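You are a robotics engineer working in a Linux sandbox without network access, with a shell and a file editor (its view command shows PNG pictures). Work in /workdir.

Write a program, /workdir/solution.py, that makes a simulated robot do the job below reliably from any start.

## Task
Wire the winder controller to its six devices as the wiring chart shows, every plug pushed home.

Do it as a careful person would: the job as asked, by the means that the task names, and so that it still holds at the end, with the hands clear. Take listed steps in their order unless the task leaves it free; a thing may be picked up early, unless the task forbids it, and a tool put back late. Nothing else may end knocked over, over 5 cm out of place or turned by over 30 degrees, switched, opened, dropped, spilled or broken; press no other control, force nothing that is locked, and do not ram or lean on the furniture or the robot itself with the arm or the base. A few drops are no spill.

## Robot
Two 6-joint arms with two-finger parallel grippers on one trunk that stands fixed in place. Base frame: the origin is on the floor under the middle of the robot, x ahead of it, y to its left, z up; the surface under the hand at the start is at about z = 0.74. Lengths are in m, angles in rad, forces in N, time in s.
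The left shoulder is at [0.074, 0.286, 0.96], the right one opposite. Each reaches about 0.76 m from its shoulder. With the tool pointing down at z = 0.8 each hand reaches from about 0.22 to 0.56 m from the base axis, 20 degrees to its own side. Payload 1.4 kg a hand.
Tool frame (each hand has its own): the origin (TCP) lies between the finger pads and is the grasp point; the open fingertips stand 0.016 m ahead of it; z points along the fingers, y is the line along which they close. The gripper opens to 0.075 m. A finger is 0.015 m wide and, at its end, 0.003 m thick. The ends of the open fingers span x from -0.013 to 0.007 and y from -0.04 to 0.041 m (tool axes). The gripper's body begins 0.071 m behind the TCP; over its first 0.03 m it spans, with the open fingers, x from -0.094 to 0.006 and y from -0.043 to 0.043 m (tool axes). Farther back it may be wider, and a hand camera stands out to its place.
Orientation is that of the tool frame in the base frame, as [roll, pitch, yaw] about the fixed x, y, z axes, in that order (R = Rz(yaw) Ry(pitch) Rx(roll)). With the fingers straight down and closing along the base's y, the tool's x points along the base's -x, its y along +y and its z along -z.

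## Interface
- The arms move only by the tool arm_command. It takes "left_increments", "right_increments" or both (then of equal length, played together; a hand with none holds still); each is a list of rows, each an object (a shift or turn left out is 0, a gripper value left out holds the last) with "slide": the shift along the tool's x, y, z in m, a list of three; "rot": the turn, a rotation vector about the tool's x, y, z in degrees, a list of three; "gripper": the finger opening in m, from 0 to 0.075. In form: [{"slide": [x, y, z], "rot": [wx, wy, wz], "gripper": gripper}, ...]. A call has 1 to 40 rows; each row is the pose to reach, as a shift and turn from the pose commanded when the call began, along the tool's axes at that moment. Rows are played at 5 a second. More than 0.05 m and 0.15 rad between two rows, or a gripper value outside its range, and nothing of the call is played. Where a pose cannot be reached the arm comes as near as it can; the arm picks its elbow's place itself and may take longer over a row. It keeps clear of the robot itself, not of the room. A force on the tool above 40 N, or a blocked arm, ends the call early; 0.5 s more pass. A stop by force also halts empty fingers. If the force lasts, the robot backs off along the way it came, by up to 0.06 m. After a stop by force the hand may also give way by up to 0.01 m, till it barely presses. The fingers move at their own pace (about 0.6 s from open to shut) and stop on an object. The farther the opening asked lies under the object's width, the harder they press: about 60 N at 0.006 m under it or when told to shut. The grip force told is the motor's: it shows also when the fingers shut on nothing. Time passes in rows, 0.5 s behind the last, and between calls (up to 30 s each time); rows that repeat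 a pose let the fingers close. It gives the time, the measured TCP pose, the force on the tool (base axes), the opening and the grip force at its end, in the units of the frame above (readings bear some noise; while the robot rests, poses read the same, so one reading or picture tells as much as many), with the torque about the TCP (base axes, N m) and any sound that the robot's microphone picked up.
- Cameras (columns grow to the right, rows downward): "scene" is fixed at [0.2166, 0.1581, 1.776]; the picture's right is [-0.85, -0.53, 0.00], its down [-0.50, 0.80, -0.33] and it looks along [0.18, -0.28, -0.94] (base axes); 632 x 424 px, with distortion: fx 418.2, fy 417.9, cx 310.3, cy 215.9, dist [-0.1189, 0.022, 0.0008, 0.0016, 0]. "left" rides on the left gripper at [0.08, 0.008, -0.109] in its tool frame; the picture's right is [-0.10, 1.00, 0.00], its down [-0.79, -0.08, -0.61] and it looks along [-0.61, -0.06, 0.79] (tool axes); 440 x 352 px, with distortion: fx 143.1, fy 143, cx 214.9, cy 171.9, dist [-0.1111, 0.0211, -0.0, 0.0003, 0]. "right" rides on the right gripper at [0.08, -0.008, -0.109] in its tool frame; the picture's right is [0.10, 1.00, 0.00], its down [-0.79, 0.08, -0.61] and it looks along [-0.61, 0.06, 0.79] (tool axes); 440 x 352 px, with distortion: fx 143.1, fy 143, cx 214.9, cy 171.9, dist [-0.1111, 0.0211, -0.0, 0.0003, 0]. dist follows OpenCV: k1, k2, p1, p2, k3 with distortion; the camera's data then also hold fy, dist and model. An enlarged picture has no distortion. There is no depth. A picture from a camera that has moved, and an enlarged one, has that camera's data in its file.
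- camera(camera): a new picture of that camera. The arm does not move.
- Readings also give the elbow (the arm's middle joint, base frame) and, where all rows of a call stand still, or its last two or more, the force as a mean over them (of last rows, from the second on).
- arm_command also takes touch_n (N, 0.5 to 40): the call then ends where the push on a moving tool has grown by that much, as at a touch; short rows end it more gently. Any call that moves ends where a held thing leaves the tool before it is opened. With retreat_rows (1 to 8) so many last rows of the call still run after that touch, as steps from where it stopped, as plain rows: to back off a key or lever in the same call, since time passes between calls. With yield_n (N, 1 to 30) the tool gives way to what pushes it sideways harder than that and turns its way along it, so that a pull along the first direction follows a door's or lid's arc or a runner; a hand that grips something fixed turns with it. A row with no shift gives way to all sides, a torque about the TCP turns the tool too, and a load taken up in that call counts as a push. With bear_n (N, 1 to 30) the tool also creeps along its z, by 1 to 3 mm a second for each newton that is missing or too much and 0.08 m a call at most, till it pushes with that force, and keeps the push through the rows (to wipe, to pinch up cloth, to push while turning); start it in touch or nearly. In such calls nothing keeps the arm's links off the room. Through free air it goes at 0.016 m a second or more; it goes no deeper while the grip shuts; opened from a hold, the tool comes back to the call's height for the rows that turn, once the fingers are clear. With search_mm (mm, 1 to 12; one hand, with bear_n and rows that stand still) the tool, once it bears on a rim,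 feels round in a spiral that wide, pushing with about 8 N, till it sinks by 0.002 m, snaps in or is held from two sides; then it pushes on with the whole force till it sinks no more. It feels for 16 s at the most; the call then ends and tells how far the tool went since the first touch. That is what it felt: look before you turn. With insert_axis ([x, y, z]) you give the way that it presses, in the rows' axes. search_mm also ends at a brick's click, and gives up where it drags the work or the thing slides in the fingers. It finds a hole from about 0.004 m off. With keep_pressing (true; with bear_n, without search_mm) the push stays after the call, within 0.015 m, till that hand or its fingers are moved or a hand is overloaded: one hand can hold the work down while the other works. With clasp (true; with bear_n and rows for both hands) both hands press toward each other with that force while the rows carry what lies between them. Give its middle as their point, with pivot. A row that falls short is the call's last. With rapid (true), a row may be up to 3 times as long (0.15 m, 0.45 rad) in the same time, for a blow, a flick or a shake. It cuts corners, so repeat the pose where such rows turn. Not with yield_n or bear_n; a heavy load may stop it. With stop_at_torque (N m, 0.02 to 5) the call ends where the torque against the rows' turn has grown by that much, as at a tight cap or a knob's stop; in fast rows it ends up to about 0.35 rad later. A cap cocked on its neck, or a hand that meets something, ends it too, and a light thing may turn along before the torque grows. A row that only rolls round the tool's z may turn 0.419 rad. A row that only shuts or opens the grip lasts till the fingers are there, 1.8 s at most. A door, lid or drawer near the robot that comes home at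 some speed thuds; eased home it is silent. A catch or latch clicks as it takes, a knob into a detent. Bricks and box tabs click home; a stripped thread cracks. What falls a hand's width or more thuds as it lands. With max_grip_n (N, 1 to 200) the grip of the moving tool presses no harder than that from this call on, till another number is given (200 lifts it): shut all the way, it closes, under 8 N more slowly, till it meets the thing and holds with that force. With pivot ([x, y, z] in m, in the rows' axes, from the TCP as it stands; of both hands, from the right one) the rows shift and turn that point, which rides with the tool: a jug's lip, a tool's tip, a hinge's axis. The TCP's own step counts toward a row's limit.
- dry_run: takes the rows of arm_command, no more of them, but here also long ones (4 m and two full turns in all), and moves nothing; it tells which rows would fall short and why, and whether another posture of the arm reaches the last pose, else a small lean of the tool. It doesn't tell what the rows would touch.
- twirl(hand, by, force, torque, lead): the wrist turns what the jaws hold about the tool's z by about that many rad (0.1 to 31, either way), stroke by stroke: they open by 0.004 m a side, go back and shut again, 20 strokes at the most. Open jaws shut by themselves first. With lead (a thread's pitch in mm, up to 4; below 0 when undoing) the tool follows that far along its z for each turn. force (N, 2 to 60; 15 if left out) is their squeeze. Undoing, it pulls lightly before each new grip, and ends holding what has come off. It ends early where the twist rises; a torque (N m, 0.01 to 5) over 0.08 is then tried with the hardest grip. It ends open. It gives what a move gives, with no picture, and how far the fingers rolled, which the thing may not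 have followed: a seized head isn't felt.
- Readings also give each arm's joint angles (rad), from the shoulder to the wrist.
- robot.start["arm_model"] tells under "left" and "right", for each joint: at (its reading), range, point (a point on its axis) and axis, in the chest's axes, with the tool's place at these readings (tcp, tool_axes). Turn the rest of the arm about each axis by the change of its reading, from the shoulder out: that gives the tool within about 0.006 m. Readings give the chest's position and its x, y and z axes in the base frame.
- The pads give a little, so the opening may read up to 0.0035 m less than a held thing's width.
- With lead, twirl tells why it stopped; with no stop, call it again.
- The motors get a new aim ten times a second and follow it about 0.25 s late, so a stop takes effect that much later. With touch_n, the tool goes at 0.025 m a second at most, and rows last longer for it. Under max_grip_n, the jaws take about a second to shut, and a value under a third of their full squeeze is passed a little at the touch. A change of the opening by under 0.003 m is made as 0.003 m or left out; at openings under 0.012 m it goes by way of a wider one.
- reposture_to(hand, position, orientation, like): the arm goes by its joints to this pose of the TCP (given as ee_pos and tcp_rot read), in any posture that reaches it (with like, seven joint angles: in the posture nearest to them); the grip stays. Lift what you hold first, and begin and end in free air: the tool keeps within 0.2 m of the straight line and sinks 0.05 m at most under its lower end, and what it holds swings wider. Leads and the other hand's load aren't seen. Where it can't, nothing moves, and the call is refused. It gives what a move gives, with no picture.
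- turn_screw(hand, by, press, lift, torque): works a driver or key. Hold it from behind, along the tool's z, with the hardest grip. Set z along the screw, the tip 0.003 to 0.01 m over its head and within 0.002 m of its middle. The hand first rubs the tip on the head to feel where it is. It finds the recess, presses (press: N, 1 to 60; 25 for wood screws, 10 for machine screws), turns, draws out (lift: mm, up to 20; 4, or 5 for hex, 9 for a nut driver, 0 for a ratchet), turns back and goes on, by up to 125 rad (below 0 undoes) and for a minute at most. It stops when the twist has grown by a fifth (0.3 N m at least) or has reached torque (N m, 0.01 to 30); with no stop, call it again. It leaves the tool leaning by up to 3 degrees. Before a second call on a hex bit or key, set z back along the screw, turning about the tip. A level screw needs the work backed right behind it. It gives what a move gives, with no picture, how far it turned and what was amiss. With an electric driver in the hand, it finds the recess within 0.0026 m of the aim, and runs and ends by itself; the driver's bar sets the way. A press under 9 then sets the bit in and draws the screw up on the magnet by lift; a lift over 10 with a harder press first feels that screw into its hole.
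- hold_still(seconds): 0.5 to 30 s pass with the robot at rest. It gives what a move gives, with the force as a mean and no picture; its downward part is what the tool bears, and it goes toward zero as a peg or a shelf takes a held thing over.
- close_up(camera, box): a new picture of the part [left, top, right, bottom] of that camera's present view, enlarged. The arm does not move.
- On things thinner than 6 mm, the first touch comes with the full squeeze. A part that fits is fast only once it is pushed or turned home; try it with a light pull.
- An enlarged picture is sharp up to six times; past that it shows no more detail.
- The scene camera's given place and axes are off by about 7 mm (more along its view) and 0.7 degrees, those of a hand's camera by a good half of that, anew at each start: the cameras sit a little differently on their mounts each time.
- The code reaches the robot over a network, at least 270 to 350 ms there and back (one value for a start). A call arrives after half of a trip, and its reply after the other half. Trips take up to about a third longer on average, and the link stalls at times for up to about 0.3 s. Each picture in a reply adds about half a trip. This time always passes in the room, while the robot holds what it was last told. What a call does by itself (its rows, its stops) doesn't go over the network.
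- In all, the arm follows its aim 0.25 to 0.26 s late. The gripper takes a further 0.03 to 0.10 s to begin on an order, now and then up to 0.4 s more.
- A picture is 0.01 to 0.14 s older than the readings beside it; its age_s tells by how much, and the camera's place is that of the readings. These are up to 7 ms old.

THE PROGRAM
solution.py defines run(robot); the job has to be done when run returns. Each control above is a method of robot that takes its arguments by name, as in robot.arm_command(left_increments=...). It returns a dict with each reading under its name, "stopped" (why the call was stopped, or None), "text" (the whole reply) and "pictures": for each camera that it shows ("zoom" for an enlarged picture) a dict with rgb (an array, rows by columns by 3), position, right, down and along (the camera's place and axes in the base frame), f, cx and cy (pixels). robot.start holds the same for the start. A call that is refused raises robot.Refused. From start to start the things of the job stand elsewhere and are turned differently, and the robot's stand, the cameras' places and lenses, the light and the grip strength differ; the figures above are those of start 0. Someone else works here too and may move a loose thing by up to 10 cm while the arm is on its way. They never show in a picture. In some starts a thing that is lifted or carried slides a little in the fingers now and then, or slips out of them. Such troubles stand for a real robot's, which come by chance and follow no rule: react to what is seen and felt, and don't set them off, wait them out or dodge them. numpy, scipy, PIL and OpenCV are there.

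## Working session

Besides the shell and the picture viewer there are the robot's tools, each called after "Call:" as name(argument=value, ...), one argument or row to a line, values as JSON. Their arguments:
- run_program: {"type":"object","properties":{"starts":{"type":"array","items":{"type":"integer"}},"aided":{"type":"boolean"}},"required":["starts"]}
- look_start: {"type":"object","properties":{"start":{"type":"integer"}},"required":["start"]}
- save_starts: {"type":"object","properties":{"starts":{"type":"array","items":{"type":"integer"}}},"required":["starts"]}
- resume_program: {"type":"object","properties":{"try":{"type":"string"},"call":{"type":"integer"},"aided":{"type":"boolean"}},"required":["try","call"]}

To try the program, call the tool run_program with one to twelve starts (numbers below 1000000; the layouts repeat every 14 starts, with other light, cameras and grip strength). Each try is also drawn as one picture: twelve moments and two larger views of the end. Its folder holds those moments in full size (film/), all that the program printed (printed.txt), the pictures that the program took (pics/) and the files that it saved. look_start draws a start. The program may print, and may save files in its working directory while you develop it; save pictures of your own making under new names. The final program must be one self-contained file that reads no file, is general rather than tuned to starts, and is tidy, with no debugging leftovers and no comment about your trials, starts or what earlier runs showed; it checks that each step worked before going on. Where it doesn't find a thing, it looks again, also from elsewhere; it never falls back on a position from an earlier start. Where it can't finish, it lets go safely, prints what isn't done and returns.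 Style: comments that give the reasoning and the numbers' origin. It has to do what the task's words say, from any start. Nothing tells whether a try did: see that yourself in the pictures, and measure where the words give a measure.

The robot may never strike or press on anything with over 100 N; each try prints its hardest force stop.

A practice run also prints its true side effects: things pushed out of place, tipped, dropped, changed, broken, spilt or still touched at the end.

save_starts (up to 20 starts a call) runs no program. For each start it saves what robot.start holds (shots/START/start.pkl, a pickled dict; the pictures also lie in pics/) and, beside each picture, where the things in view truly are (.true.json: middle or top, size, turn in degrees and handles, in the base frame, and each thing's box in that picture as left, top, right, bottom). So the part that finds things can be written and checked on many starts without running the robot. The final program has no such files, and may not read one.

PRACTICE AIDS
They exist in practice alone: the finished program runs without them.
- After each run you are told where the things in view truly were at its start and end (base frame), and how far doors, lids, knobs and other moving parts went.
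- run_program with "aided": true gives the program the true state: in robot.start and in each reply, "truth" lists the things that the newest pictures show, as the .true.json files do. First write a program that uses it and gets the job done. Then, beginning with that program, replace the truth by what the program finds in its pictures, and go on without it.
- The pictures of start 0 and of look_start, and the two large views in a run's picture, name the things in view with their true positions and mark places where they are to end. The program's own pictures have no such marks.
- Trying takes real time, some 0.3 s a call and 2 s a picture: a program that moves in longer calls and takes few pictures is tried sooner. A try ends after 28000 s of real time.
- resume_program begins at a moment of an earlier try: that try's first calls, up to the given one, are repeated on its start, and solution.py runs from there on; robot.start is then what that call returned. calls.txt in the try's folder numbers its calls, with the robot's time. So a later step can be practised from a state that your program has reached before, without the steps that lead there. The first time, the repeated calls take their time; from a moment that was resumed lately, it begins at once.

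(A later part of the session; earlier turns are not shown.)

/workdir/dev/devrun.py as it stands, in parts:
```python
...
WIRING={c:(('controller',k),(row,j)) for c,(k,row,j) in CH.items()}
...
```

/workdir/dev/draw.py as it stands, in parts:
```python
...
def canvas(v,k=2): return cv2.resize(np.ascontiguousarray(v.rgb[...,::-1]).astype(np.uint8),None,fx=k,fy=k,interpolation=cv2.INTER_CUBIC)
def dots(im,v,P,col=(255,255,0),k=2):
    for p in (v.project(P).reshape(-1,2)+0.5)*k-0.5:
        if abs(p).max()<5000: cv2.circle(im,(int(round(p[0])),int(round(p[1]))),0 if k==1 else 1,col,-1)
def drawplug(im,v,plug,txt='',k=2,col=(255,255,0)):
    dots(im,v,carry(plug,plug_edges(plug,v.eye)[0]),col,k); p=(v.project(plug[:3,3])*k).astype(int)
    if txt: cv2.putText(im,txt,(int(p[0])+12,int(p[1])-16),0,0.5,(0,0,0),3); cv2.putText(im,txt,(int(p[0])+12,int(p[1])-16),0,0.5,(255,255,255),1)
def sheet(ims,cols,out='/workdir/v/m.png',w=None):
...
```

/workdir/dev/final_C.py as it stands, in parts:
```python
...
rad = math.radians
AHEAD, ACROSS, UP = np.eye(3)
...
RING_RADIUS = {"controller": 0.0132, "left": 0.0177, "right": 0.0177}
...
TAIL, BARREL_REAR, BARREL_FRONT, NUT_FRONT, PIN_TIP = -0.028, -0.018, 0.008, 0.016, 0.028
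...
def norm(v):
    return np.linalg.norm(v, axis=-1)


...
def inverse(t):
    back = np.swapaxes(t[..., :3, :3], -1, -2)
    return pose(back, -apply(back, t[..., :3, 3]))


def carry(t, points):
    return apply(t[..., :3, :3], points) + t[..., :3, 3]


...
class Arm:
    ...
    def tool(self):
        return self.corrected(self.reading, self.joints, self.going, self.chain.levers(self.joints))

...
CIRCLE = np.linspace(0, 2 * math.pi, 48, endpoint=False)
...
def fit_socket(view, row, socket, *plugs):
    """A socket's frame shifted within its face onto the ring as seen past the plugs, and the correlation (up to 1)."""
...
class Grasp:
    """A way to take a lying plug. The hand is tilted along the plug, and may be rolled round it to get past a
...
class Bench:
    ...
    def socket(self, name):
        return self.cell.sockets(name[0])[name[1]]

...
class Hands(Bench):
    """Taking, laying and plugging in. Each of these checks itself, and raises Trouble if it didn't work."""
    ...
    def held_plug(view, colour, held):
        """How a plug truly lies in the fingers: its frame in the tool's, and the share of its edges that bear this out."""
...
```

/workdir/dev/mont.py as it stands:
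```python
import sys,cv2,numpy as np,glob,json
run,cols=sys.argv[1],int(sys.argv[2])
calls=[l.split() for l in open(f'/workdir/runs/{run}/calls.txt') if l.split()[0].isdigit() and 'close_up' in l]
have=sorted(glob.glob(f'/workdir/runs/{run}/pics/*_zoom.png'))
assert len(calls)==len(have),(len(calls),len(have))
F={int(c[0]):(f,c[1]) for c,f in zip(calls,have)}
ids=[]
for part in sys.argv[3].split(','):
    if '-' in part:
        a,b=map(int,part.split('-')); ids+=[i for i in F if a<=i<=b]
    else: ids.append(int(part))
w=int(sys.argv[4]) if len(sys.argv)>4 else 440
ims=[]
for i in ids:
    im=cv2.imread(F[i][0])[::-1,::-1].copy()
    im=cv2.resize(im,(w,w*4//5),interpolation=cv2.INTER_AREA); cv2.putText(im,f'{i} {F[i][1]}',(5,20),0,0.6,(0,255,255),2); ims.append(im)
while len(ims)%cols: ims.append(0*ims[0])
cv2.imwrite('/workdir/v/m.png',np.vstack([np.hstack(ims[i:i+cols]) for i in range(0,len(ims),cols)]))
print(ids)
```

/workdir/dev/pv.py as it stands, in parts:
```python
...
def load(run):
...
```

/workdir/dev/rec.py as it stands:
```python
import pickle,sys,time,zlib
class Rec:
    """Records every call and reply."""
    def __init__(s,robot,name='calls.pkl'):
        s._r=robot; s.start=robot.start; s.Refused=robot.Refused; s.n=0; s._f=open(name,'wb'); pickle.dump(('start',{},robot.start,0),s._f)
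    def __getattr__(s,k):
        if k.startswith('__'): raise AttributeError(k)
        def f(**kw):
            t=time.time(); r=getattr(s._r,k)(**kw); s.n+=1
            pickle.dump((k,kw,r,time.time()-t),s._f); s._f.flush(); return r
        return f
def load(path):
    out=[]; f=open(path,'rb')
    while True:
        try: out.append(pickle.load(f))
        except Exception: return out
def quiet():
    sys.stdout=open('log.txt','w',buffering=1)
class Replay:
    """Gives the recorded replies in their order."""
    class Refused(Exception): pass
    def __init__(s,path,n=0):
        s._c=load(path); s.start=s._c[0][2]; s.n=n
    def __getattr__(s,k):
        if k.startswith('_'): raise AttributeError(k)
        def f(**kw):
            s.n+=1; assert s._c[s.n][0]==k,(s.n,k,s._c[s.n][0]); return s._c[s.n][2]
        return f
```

View /workdir/v/m.png

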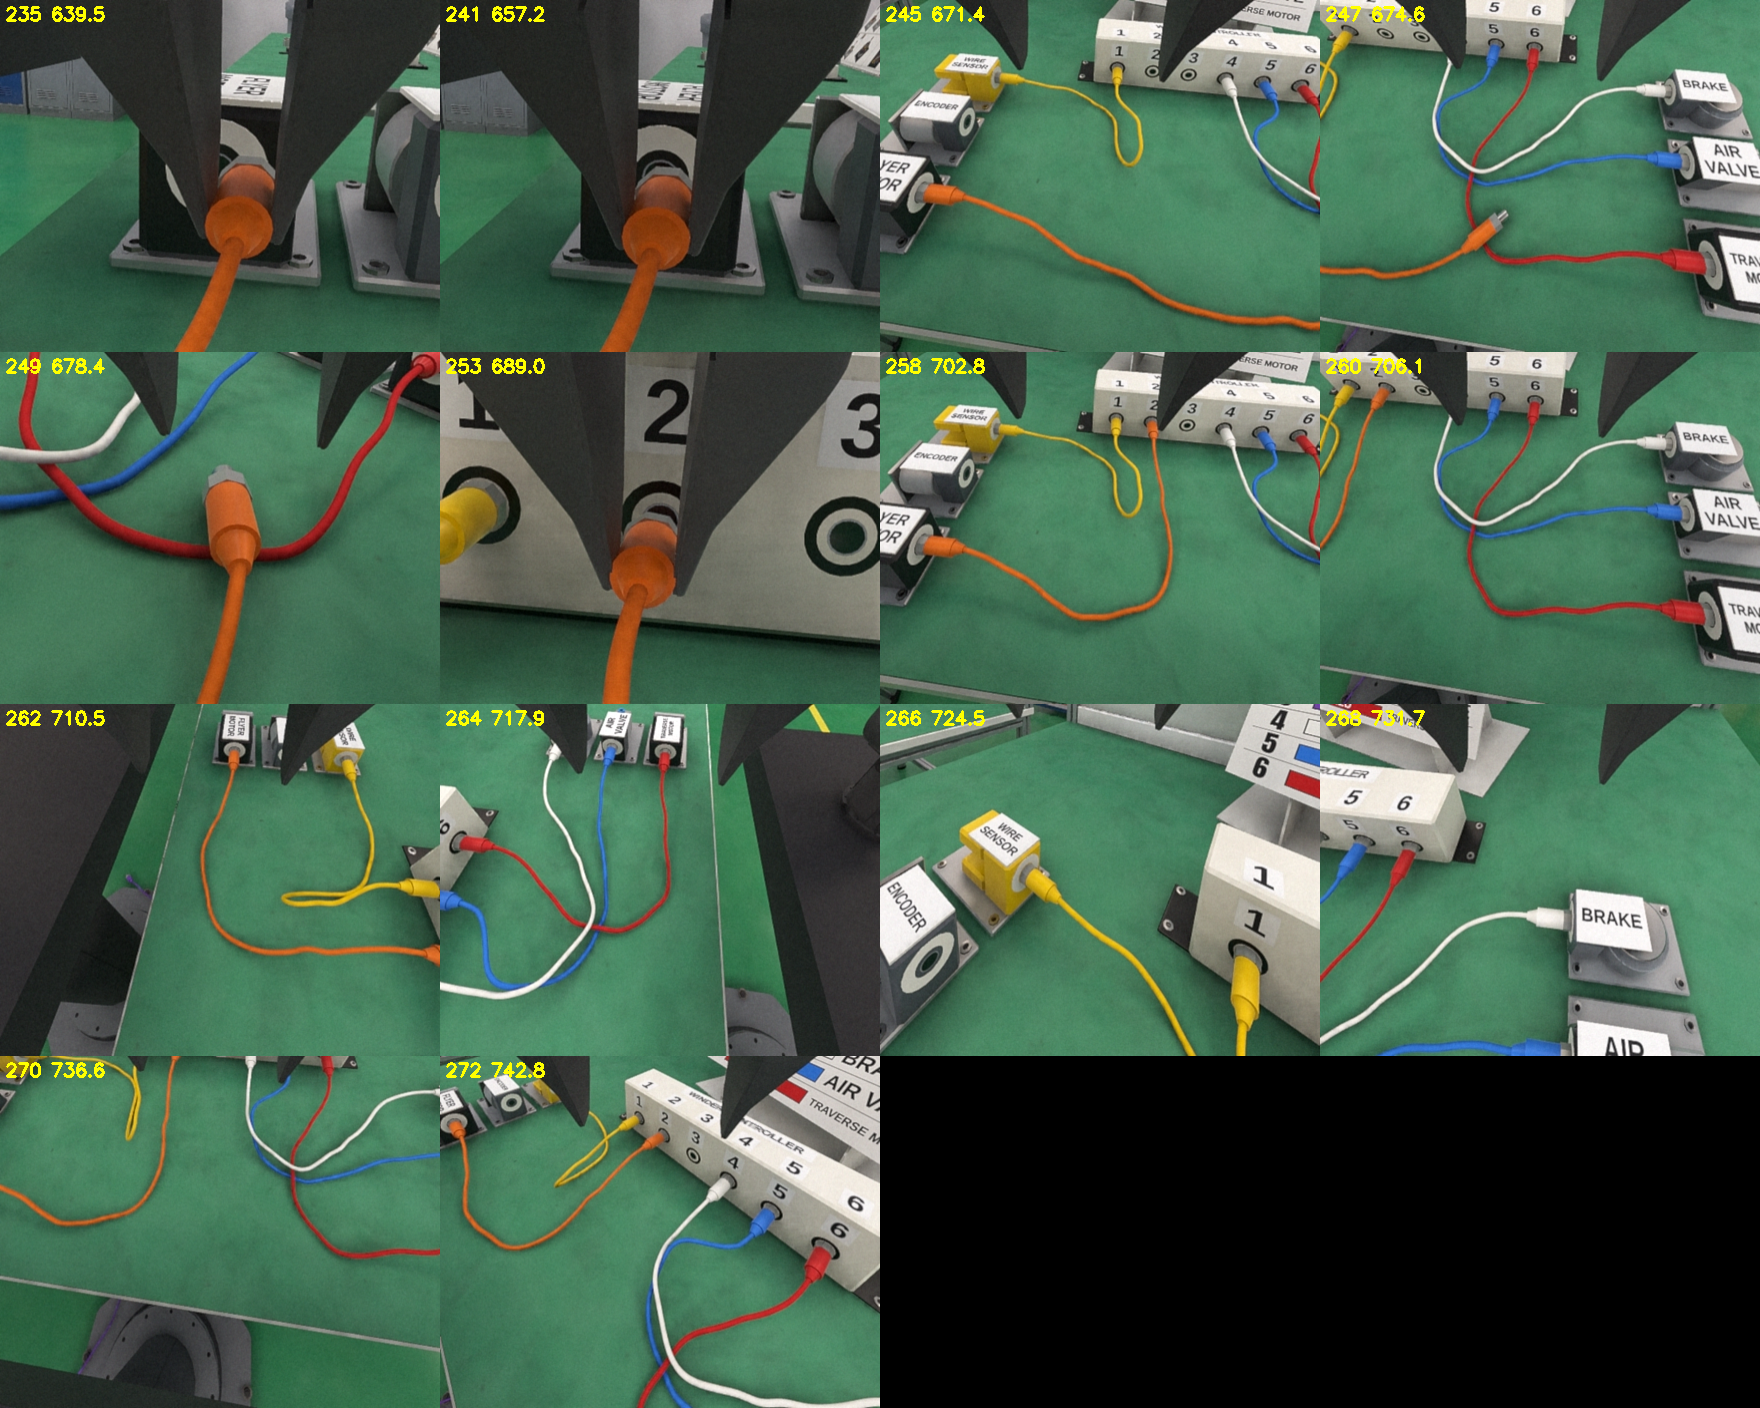

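Call:
save_starts(
  starts=[140,141,142,147],
)

```text
shots/140: start.pkl, pics/000_scene.true.json, pics/000_right.true.json, pics/000_left.true.json
shots/141: start.pkl, pics/000_scene.true.json, pics/000_right.true.json, pics/000_left.true.json
shots/142: start.pkl, pics/000_scene.true.json, pics/000_right.true.json, pics/000_left.true.json
shots/147: start.pkl, pics/000_scene.true.json, pics/000_right.true.json, pics/000_left.true.json
```

```bash
cd /workdir; python - <<'E'
import glob,json
for run in ('048_start140','048_start142','048_start147'):
    calls=[l.split() for l in open(f'runs/{run}/calls.txt') if l.split()[0].isdigit() and 'close_up' in l]
    have=sorted(glob.glob(f'runs/{run}/pics/*_zoom.png'))
    out=[]
    for c,f in zip(calls,have):
        p=json.load(open(f[:-3]+'json'))
        z=p['position'][2]
        out.append(f"{c[0]}:{'N' if z<0.86 else 'h' if z<0.97 else 'T'}")
    print(run,' '.join(out))
E
```

```text
048_start140 3:h 4:h 6:h 7:h 9:h 10:h 12:h 14:T 17:T 18:T 20:h 21:h 23:T 24:T 26:T 28:T 29:T 31:T 33:T 36:N 42:N 43:N 48:N 53:N 57:T 59:T 61:N 65:N 71:T 73:T 75:N 81:N 85:T 87:T 89:N 93:N 98:T 100:T 102:N 108:N 114:T 116:T 118:N 122:N 124:N 132:N 138:N 146:T 148:T 150:N 154:N 158:T 160:T 163:h 169:h 174:T 176:T 178:N 182:N 187:T 189:T 192:N 198:N 203:T 205:T 207:T 209:T 212:N 216:N 220:T 222:T 225:N 231:N 235:T 237:T 239:h 248:N 252:T 254:T 256:h 265:N 269:T 271:T 273:N 277:N 281:T 283:T 285:T 288:T
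048_start142 3:h 4:h 6:h 7:h 9:h 10:h 12:T 14:T 17:T 18:T 20:h 21:h 23:T 24:T 26:T 28:T 29:T 31:T 33:T 36:N 42:N 46:T 48:T 50:h 58:N 62:T 64:T 66:N 70:N 75:T 77:T 79:N 85:N 91:N 95:T 97:T 99:N 103:N 107:T 109:T 112:N 118:N 123:N 127:T 129:T 131:N 135:N 140:T 142:T 144:N 150:N 154:T 156:T 158:h 166:N 170:T 172:T 174:h 182:N 186:T 188:T 192:N 196:N 200:T 202:T 205:N 211:N 216:T 218:T 220:h 229:N 234:T 236:T 239:N 243:N 248:T 250:T 253:N 259:h 265:N 272:N 278:N 288:T 290:T 292:N 293:N 299:N 303:T 305:T 307:N 311:N 315:T 317:T 319:T 322:T
048_start147 3:h 4:h 6:h 7:h 9:h 10:h 12:h 14:T 17:T 18:T 20:h 21:h 23:T 24:T 26:T 28:T 29:T 31:T 33:T 35:T 37:N 43:N 47:T 49:T 51:N 55:N 59:T 61:T 64:N 70:N 74:T 76:T 78:N 82:N 87:N 91:T 93:T 96:N 102:N 106:T 108:T 110:N 114:N 118:T 120:T 122:N 128:N 133:T 135:T 137:h 141:N 148:N 153:N 157:T 159:T 161:h 167:h 171:T 173:T 175:N 179:N 184:N 188:T 190:T 192:T 194:T 196:T 198:T 200:T 202:T 204:T 207:h 213:T 215:T 217:h 223:N 225:N 232:N 239:N 247:T 249:T 252:N 258:N 263:N 264:N 268:T 270:T 272:h 281:N 285:T 287:T 289:h 298:N 302:T 304:T 308:N 312:N 317:N 322:N 328:N 336:T 338:T 341:N 345:N 349:T 351:T 353:T 356:T
```

```bash
cd /workdir; python dev/mont.py 048_start140 4 114-150,220-258 440; cp v/m.png v/m140.png; python dev/mont.py 048_start147 4 213-345 440; cp v/m.png v/m147.png;  python dev/mont.py 048_start142 4 46-66,154-192,248-299 440; cp v/m.png v/m142.png
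```

```text
[114, 116, 118, 122, 124, 132, 138, 146, 148, 150, 220, 222, 225, 231, 235, 237, 239, 248, 252, 254, 256]
[213, 215, 217, 223, 225, 232, 239, 247, 249, 252, 258, 263, 264, 268, 270, 272, 281, 285, 287, 289, 298, 302, 304, 308, 312, 317, 322, 328, 336, 338, 341, 345]
[46, 48, 50, 58, 62, 64, 66, 154, 156, 158, 166, 170, 172, 174, 182, 186, 188, 192, 248, 250, 253, 259, 265, 272, 278, 288, 290, 292, 293, 299]
```

View /workdir/v/m140.png

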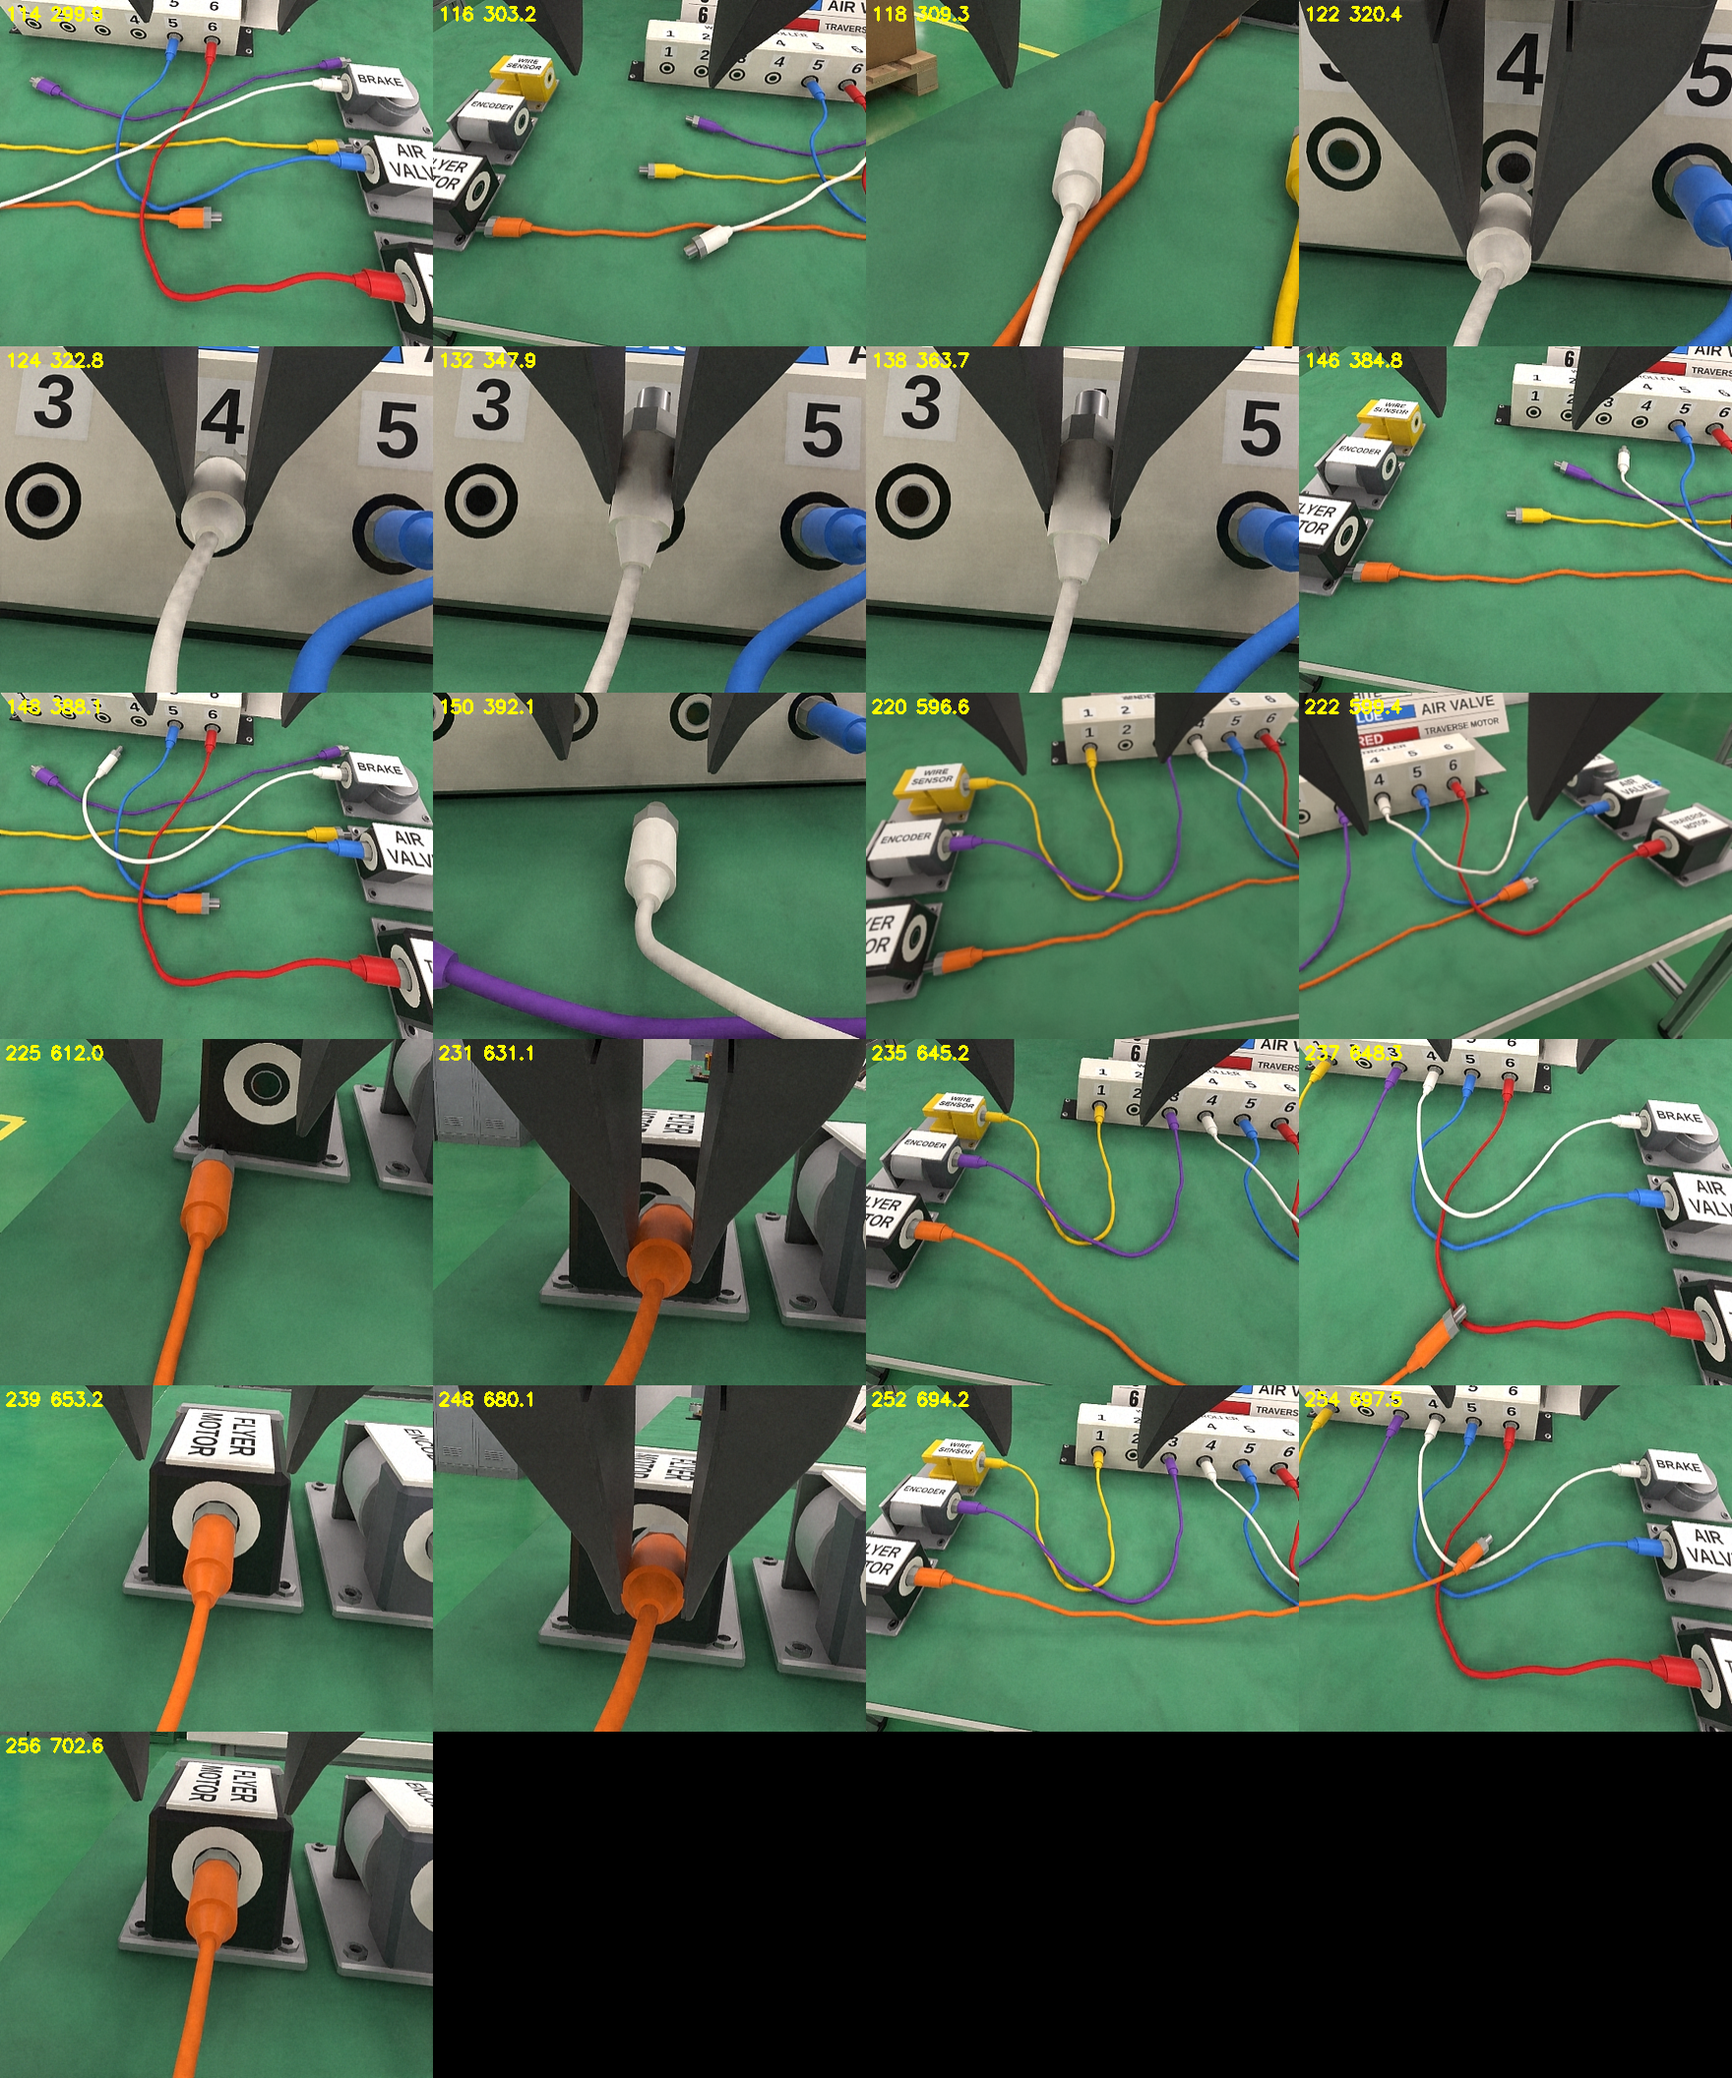

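View /workdir/v/m147.png

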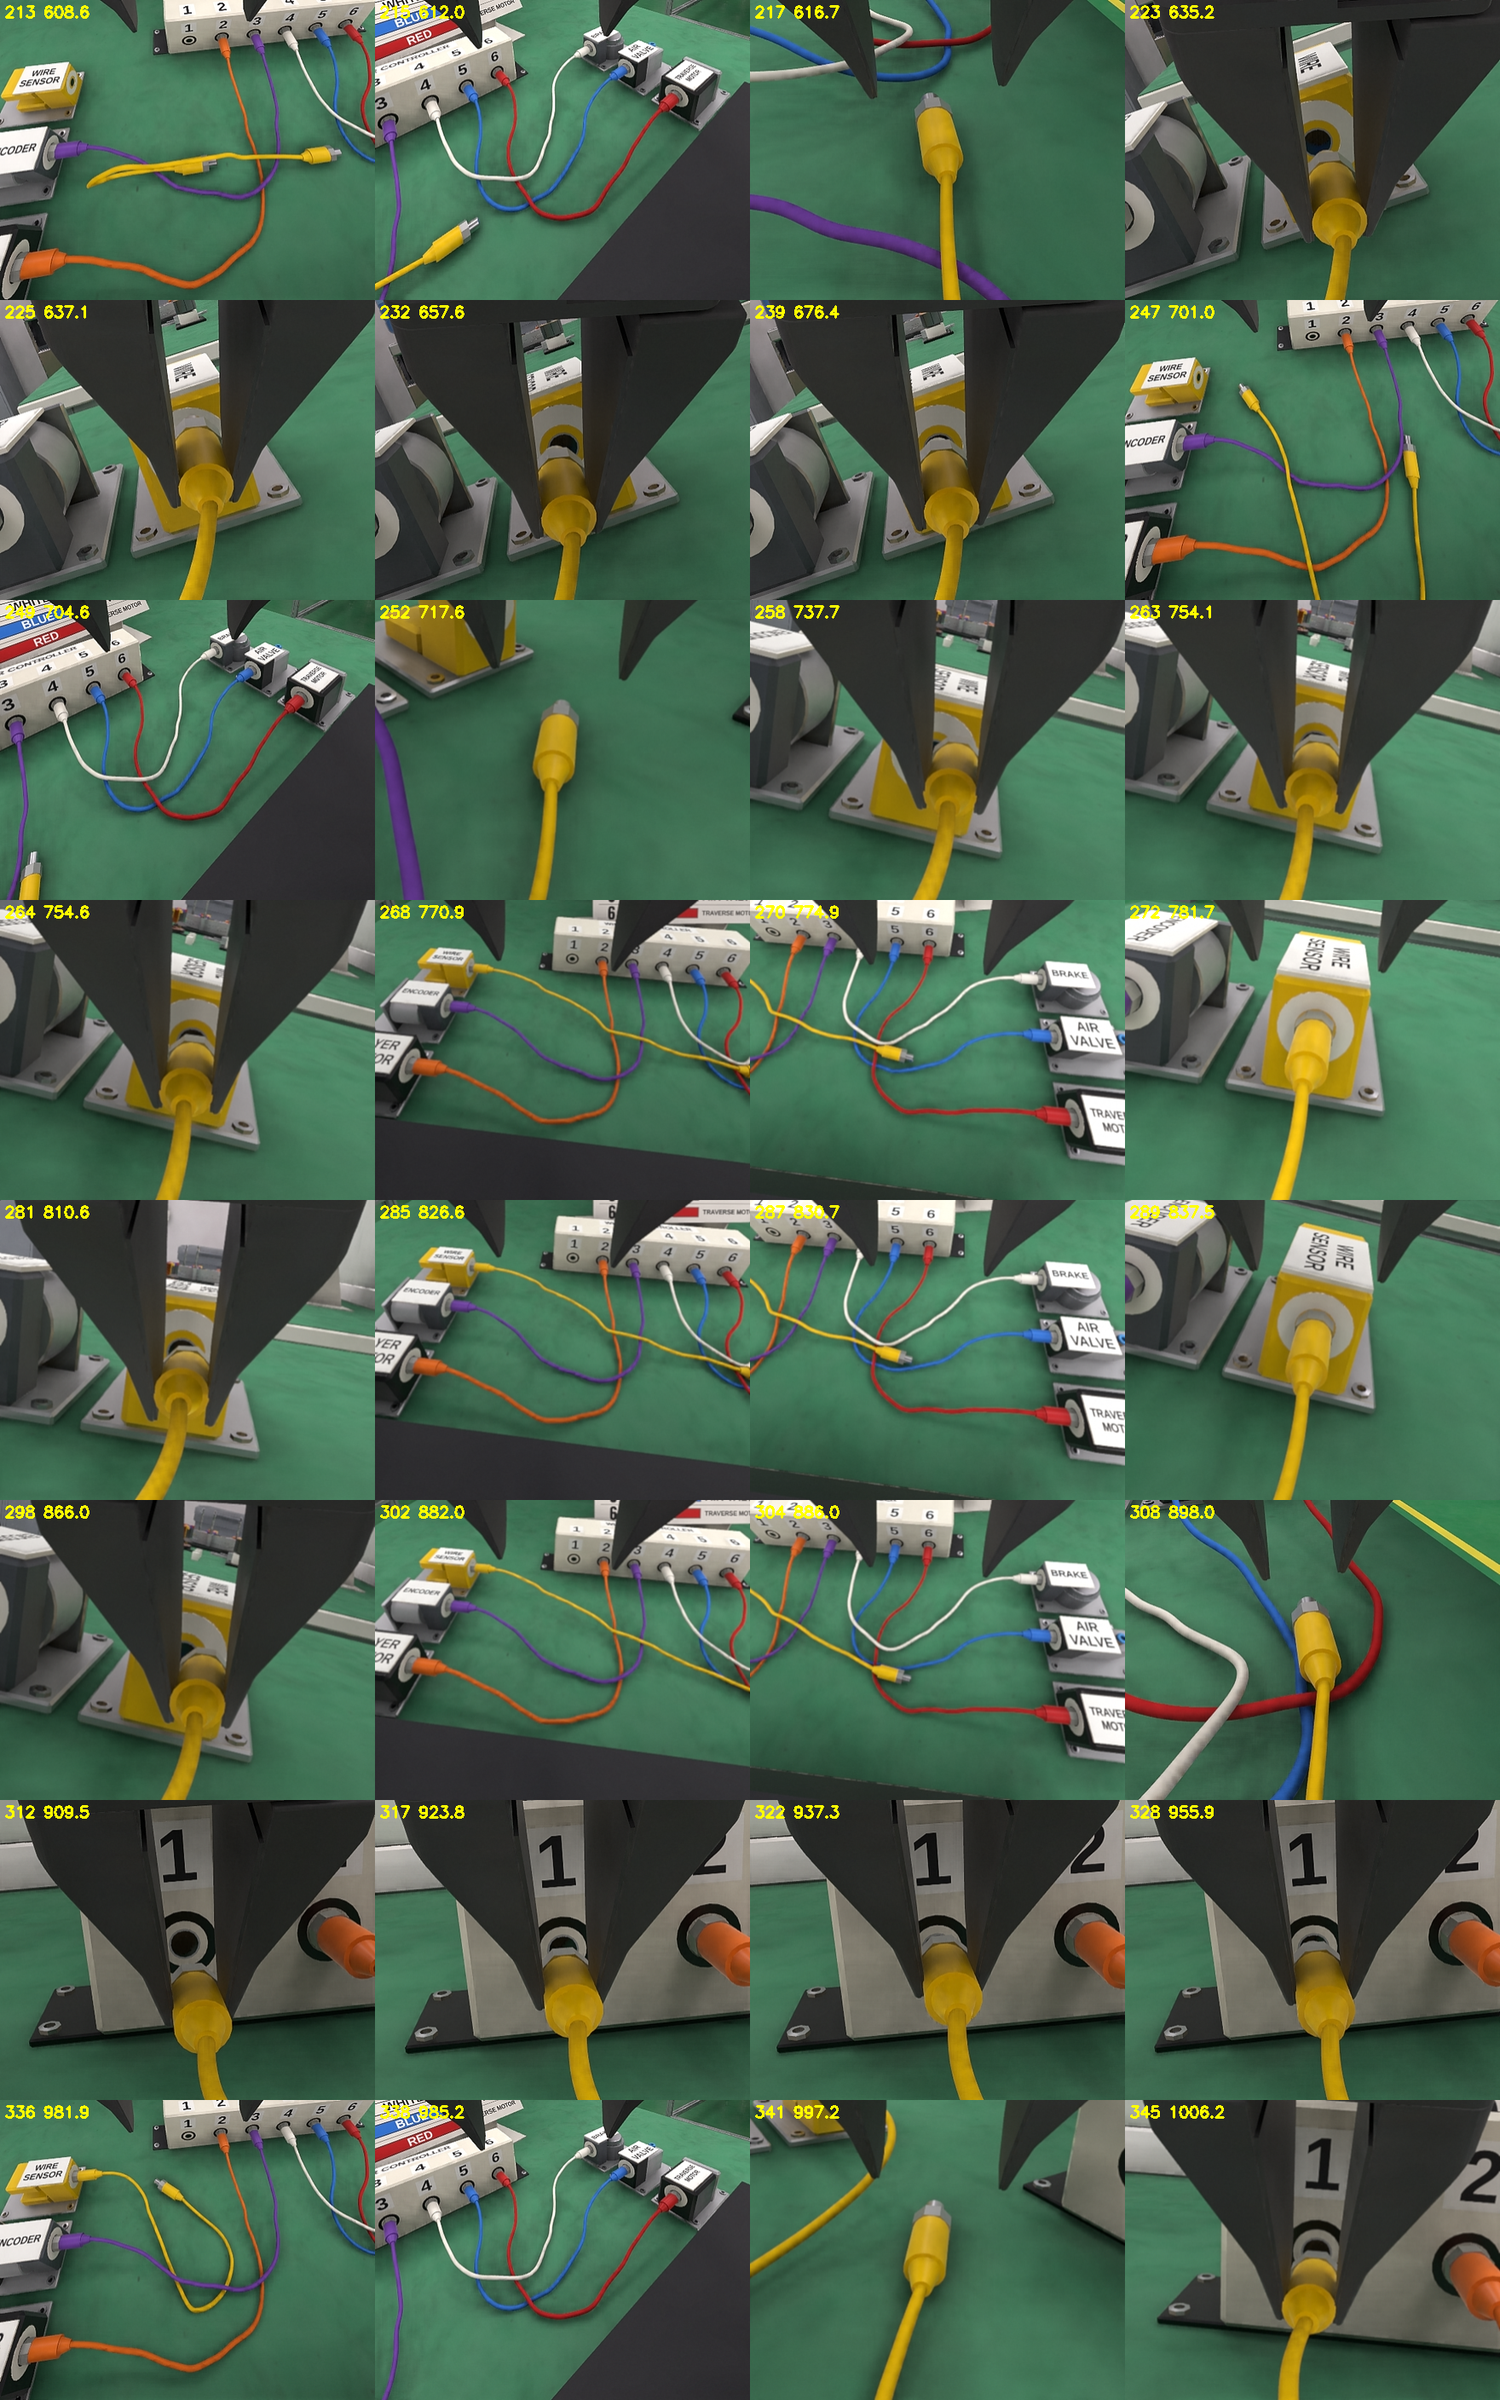

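```bash
cd /workdir; cat dev/devrun.py | head -60; cat dev/draw.py | head -60; ls dev/t8*.py; head -40 dev/t89.py
```

```text
import sys
sys.path.insert(0,'/workdir/dev')
import main
from main import *
import rec,pickle,ck
np.set_printoptions(precision=4,suppress=True,linewidth=250)
_f=[None]; _n=[0]; _last=[None]
def DEBUG(v,tag,**k):
    if _f[0] is None: _f[0]=open('views.pkl','wb')
    pickle.dump((tag,v.rgb.astype(np.uint8),v.camera,getattr(v,'tool',np.eye(4)),v.f,v.centre,getattr(v,'width',0),k),_f[0]); _f[0].flush()
    if tag in ('bad grip','top','chart','inspect'): print(f'    [view {_n[0]} {tag}]')
    _n[0]+=1
def STATE(p,tag):
    arm=p.arm; P=inverse(p.socket)@arm.tool@p.held@rolled(-p.roll)
    print(f"  {tag}: tip",np.round(carry(P,PIN_TIP*AHEAD)*1000,1),"rot",np.round(np.degrees(turn_vector(P[:3,:3])),1),"F",np.round(arm.force@p.socket[:3,:3],1),arm.heard,(arm.hitch or "")[:70])
_k=[0]
def CHECKPOINT(J):
    if _last[0]==J.robot.n: return
    _last[0]=J.robot.n; ck.save(J,f's{_k[0]}'); _k[0]+=1
main.DEBUG=DEBUG; main.STATE=STATE; main.CHECKPOINT=CHECKPOINT
CH={'yellow':(0,'left',2),'orange':(1,'left',0),'purple':(2,'left',1),'white':(3,'right',0),'blue':(4,'right',1),'red':(5,'right',2)}
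WIRING={c:(('controller',k),(row,j)) for c,(k,row,j) in CH.items()}
def fresh(J):
    from collections import Counter
    for k,v in dict(stalls=0,tried_ends=[],caught=set(),cords={},wiring=WIRING,pushes={},misses=[],setbacks=Counter(),unsure={},crossings=np.zeros((0,3)),top_views=[]).items():
        if not hasattr(J,k): setattr(J,k,v)
    if not hasattr(J.cell,'chart'): J.cell.chart=None
    return J
from main import *
def canvas(v,k=2): return cv2.resize(np.ascontiguousarray(v.rgb[...,::-1]).astype(np.uint8),None,fx=k,fy=k,interpolation=cv2.INTER_CUBIC)
def dots(im,v,P,col=(255,255,0),k=2):
    for p in (v.project(P).reshape(-1,2)+0.5)*k-0.5:
        if abs(p).max()<5000: cv2.circle(im,(int(round(p[0])),int(round(p[1]))),0 if k==1 else 1,col,-1)
def drawplug(im,v,plug,txt='',k=2,col=(255,255,0)):
    dots(im,v,carry(plug,plug_edges(plug,v.eye)[0]),col,k); p=(v.project(plug[:3,3])*k).astype(int)
    if txt: cv2.putText(im,txt,(int(p[0])+12,int(p[1])-16),0,0.5,(0,0,0),3); cv2.putText(im,txt,(int(p[0])+12,int(p[1])-16),0,0.5,(255,255,255),1)
def sheet(ims,cols,out='/workdir/v/m.png',w=None):
    h0,w0=max(i.shape[0] for i in ims),max(i.shape[1] for i in ims); A=[]
    for i in ims:
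        c=np.zeros((h0,w0,3),np.uint8); c[:i.shape[0],:i.shape[1]]=i; A.append(c)
    while len(A)%cols: A.append(A[0]*0)
    m=np.vstack([np.hstack(A[i:i+cols]) for i in range(0,len(A),cols)])
    if w: m=cv2.resize(m,None,fx=w/m.shape[1],fy=w/m.shape[1],interpolation=cv2.INTER_AREA)
    cv2.imwrite(out,m)
dev/t8.py
dev/t80.py
dev/t81.py
dev/t82.py
dev/t84.py
dev/t85.py
dev/t86.py
dev/t87.py
dev/t88.py
dev/t89.py
# how far loose leads near the edge were moved by the steps on other leads
from devrun import *
import re,glob
for run in ('030_start101','030_start105','032_start100','032_start108','032_start112','032_start119','034_start104','034_start106','034_start121','039_start109','039_start110'):
    log=open(f'/workdir/runs/{run}/log.txt').read(); parts=re.split(r'checkpoint (s\d+) after call \d+\n',log)
    states=[]
    for name,text in zip(parts[1::2],parts[2::2]):
        m=re.search(r'^(Connection|Relaying) (\w+) (\w+).*',text,re.M); tops=[int(x) for x in re.findall(r'\[view (\d+) top',text)]
        if m and tops: states.append((tops[-1],m[0],m[2]))
    V=rec.load(f'/workdir/runs/{run}/views.pkl'); J=ck.load(f'/workdir/runs/{run}/s0.ck',None); C=inverse(J.cell.row_frame('controller'))
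    line=[]; done=set()
    for (a,text,col),(b,_,_) in zip(states,states[1:]):
        done.add(col)
        A,B=V[a][7]['lying'],V[b][7]['lying']; moved=[]
        for c in COLOURS:
            if c in done: continue
            for p in A[c]:
                if not B[c]: continue
                q=min(B[c],key=lambda q:gap(p,q)[0]); e0,e1=(0.32+carry(C,x[:3,3])[0] for x in (p,q))
                if e0<0.11 and 0.012<gap(p,q)[0]<0.2: moved.append(f'{c} {e0*1000:.0f}->{e1*1000:.0f} (y{p[1,3]:.2f}, {gap(p,q)[0]*1000:.0f}mm)')
        second='spot None' in text
        line.append(f"{col}{'2' if second else '1'}"+(f" {moved}" if moved else ''))
    print(run,' | '.join(line))
```

```bash
cd /workdir; cat > dev/t91.py <<'E'
# replays the in-hand fits of tries without a log
from pv import *
from draw import *
import sys
CASES=[('048_start141','right','purple',('left',1),[195,203,210,216]),
       ('048_start140','right','white',('controller',3),[122,124,132,138]),
       ('048_start147','left','yellow',('left',2),[223,225,232,239]),
       ('048_start147','left','yellow',('controller',0),[312,317,322,328]),
       ('048_start142','right','purple',None,[259,265,272,278])]
ims=[]; cache={}; out=[]
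for run,side,colour,name,ns in CASES:
    if run not in cache: cache[run]=load(run)
    J,view=cache[run]
    held=None
    for n in ns:
        v=view(n,side,0.015)
        if name is None: name=min(WIRING[colour],key=lambda nm:norm(J.socket(nm)[:3,3]-v.tool[:3,3]))
        S=J.socket(name)
        if held is None:
            tilt=min((5,15,22,29,35,40),key=lambda t:abs(rad(t)-math.asin(v.tool[:3,2]@S[:3,0])))
            held=inverse(Grasp(tilt,0,0,False).hold); print(run,name,'tilt',tilt)
        before=held
        held,share=Hands.held_plug(v,colour,held)
        seen,score=fit_socket(v,name[0],S,v.tool@held)
        P=inverse(seen)@v.tool@held
        print(n,f'share {share:.2f} socket {score:.2f}',np.round((inverse(S)@seen)[:3,3]*1000,1),'tip',np.round(carry(P,PIN_TIP*AHEAD)*1000,1),'axis',np.round(np.degrees(P[1:3,0]),1))
        im=canvas(v,1); drawplug(im,v,v.tool@held,f'{n} {share:.2f} {score:.2f}',1)
        dots(im,v,carry(seen,np.stack([0*CIRCLE,np.cos(CIRCLE),np.sin(CIRCLE)],-1)*RING_RADIUS[name[0]]),(0,0,255),1)
        h,w=im.shape[:2]; ims.append(cv2.resize(im[::-1,::-1][h//10:h*9//10,w//4:w*3//4],(330,422)))
        out.append((run,n,colour,name,v.rgb,v.camera,v.tool,v.f,v.centre,before,S))
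pickle.dump(out,open('/workdir/v/bad_fits.pkl','wb'))
sheet(ims,4)
E
cd dev; time python t91.py
```

```text
survey: misfit 0.31 {'controller': [0.514, -0.105, -0.014, -0.006], 'right': [0.364, -0.444, -1.589, -0.008], 'left': [0.374, 0.237, 1.569, -0.006]}
048_start141 ('left', 1) tilt 40
  in hand [-1.8  0.2  0.1] [-0.   8.1  0.2] 0.81 0.015
195 share 0.81 socket 0.94 [0.  3.4 2.6] tip [-7.5 -4.6 -3.2] axis [-0.1 -8.1]
  other fit 0.55
  in hand [ 1.  -0.6  1.2] [-0.   4.1  2.2] 0.69 0.015
203 share 0.69 socket 0.78 [0.  3.4 2.8] tip [-5.6 -5.  11.6] axis [  1.8 -11.4]
  in hand [ 0.8 -0.6  0.4] [ 0.  -0.7 -0. ] 0.89 0.015
210 share 0.89 socket 0.80 [0.  3.2 3. ] tip [-5.  -4.6 13.6] axis [  2.2 -10.6]
  other fit 0.85
  in hand [ 3.4  0.9 -3. ] [  0.3 -13.9  -1.9] 0.85 0.015
216 share 0.85 socket 0.82 [0.  3.4 2.8] tip [-2.5 -3.5 10.8] axis [0.3 2.6]
survey: misfit 0.29 {'controller': [0.57, -0.101, -0.01, 0.001], 'right': [0.423, -0.442, -1.587, -0.008], 'left': [0.426, 0.24, 1.571, -0.007]}
048_start140 ('controller', 3) tilt 35
  other fit 0.69
  in hand [-5.1 -0.1  1.2] [-0.  -3.6 -0.3] 0.66 0.015
122 share 0.66 socket 0.96 [ 0.  -1.4  1.4] tip [-12.6   0.1  -1.2] axis [-0.   3.1]
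  other fit 0.58
  in hand [-0.2  0.1  0.3] [-0.  -3.3  0.8] 0.63 0.015
124 share 0.63 socket 0.83 [0.  1.4 1.8] tip [-14.9  -1.6  23.3] axis [ 0.1 29.4]
  other fit 0.58
  in hand [-1.5 -0.2  0.8] [-0.  -6.6 -0.3] 0.58 0.015
132 share 0.58 socket 0.97 [ 0.  -1.2  1. ] tip [-24.9  -0.5  30.4] axis [-0.4 36. ]
  other fit 0.63
  in hand [-0.7  0.7  0.5] [ 0.  -0.   2.2] 0.58 0.015
138 share 0.58 socket 0.86 [ 0.  -1.2  2. ] tip [-21.2   0.9  28.4] axis [ 0.4 32.5]
survey: misfit 0.26 {'controller': [0.47, -0.101, 0.008, -0.008], 'right': [0.323, -0.444, -1.567, -0.003], 'left': [0.324, 0.241, 1.584, -0.003]}
048_start147 ('left', 2) tilt 29
  in hand [ 1.9 -0.6 -0.3] [-0.   5.6 -0.9] 0.82 0.015
223 share 0.82 socket 0.75 [ 0.  -1.6  3.4] tip [-13.   -1.1  -9.5] axis [ 0.4 -6.5]
  in hand [ 1.3 -0.1 -0.2] [-0.  -0.7 -0.1] 0.77 0.015
225 share 0.77 socket 0.62 [ 0.  -1.4  1.6] tip [-7.9 -3.7  6.8] axis [-0.4  0.2]
  in hand [-0.5 -0.1  0.1] [-0.  -0.4 -0. ] 0.80 0.015
232 share 0.80 socket 0.65 [ 0.  -2.   3.4] tip [-7.8  4.5 -4.9] axis [0.1 0.8]
  in hand [ 0.1 -0.  -0.1] [-0.  -0.  -0.1] 0.79 0.015
239 share 0.79 socket 0.60 [ 0.  -2.2  3.4] tip [-7.1  0.8 -3.1] axis [-0.1  0.1]
048_start147 ('controller', 0) tilt 35
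  other fit 0.66
  in hand [-5.   0.1  0.1] [ 0.   0.2 -0.6] 0.45 0.015
312 share 0.45 socket 0.97 [0.  2.2 2.6] tip [-12.2  -0.5  -5. ] axis [-0.8 -0.5]
  in hand [-4.1 -0.5  0.7] [ 0.  -3.3 -0.4] 0.78 0.015
317 share 0.78 socket 0.97 [0.  2.  2.4] tip [-11.8   1.1   4.5] axis [-0.9  4.7]
  in hand [-0.3  0.7  0.1] [ 0.  -0.1  2.2] 0.81 0.015
322 share 0.81 socket 0.98 [0.  2.2 2.4] tip [-7.7  0.5  7.5] axis [1.6 5.2]
  in hand [-1.2 -0.1  0.9] [ 0.  -5.5 -0.8] 0.79 0.015
328 share 0.79 socket 0.98 [0.  2.2 2.6] tip [-11.6   1.6   9. ] axis [0.3 9.6]
survey: misfit 0.26 {'controller': [0.487, -0.1, -0.002, -0.003], 'right': [0.341, -0.44, -1.575, -0.008], 'left': [0.342, 0.24, 1.57, -0.005]}
048_start142 ('left', 1) tilt 29
  in hand [ 1.  -0.2  0.5] [-0.  -1.5 -1. ] 0.82 0.015
259 share 0.82 socket 0.97 [0.  1.2 0. ] tip [ -9.2 -11.   10.1] axis [-0.9  1. ]
  in hand [ 0.6  0.3 -0.1] [-0.  -0.4  1. ] 0.77 0.015
265 share 0.77 socket 0.96 [0.  1.2 0.6] tip [-0.3 -2.  21.8] axis [0.3 8.8]
  other fit 0.67
  in hand [-0.1 -0.2  0.3] [-0.  -1.  -0.4] 0.69 0.015
272 share 0.69 socket 0.00 [0. 0. 0.] tip [-5.8 -1.4 15.1] axis [-0.8  8.6]
  in hand [-0.1  0.1 -0.6] [-0.   2.5  0.2] 0.82 0.015
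278 share 0.82 socket 0.96 [0.  1.4 0. ] tip [-6.2 -1.8 10.1] axis [-0.8  5.1]
real	0m20.717s
user	0m22.414s
sys	0m0.632s
```

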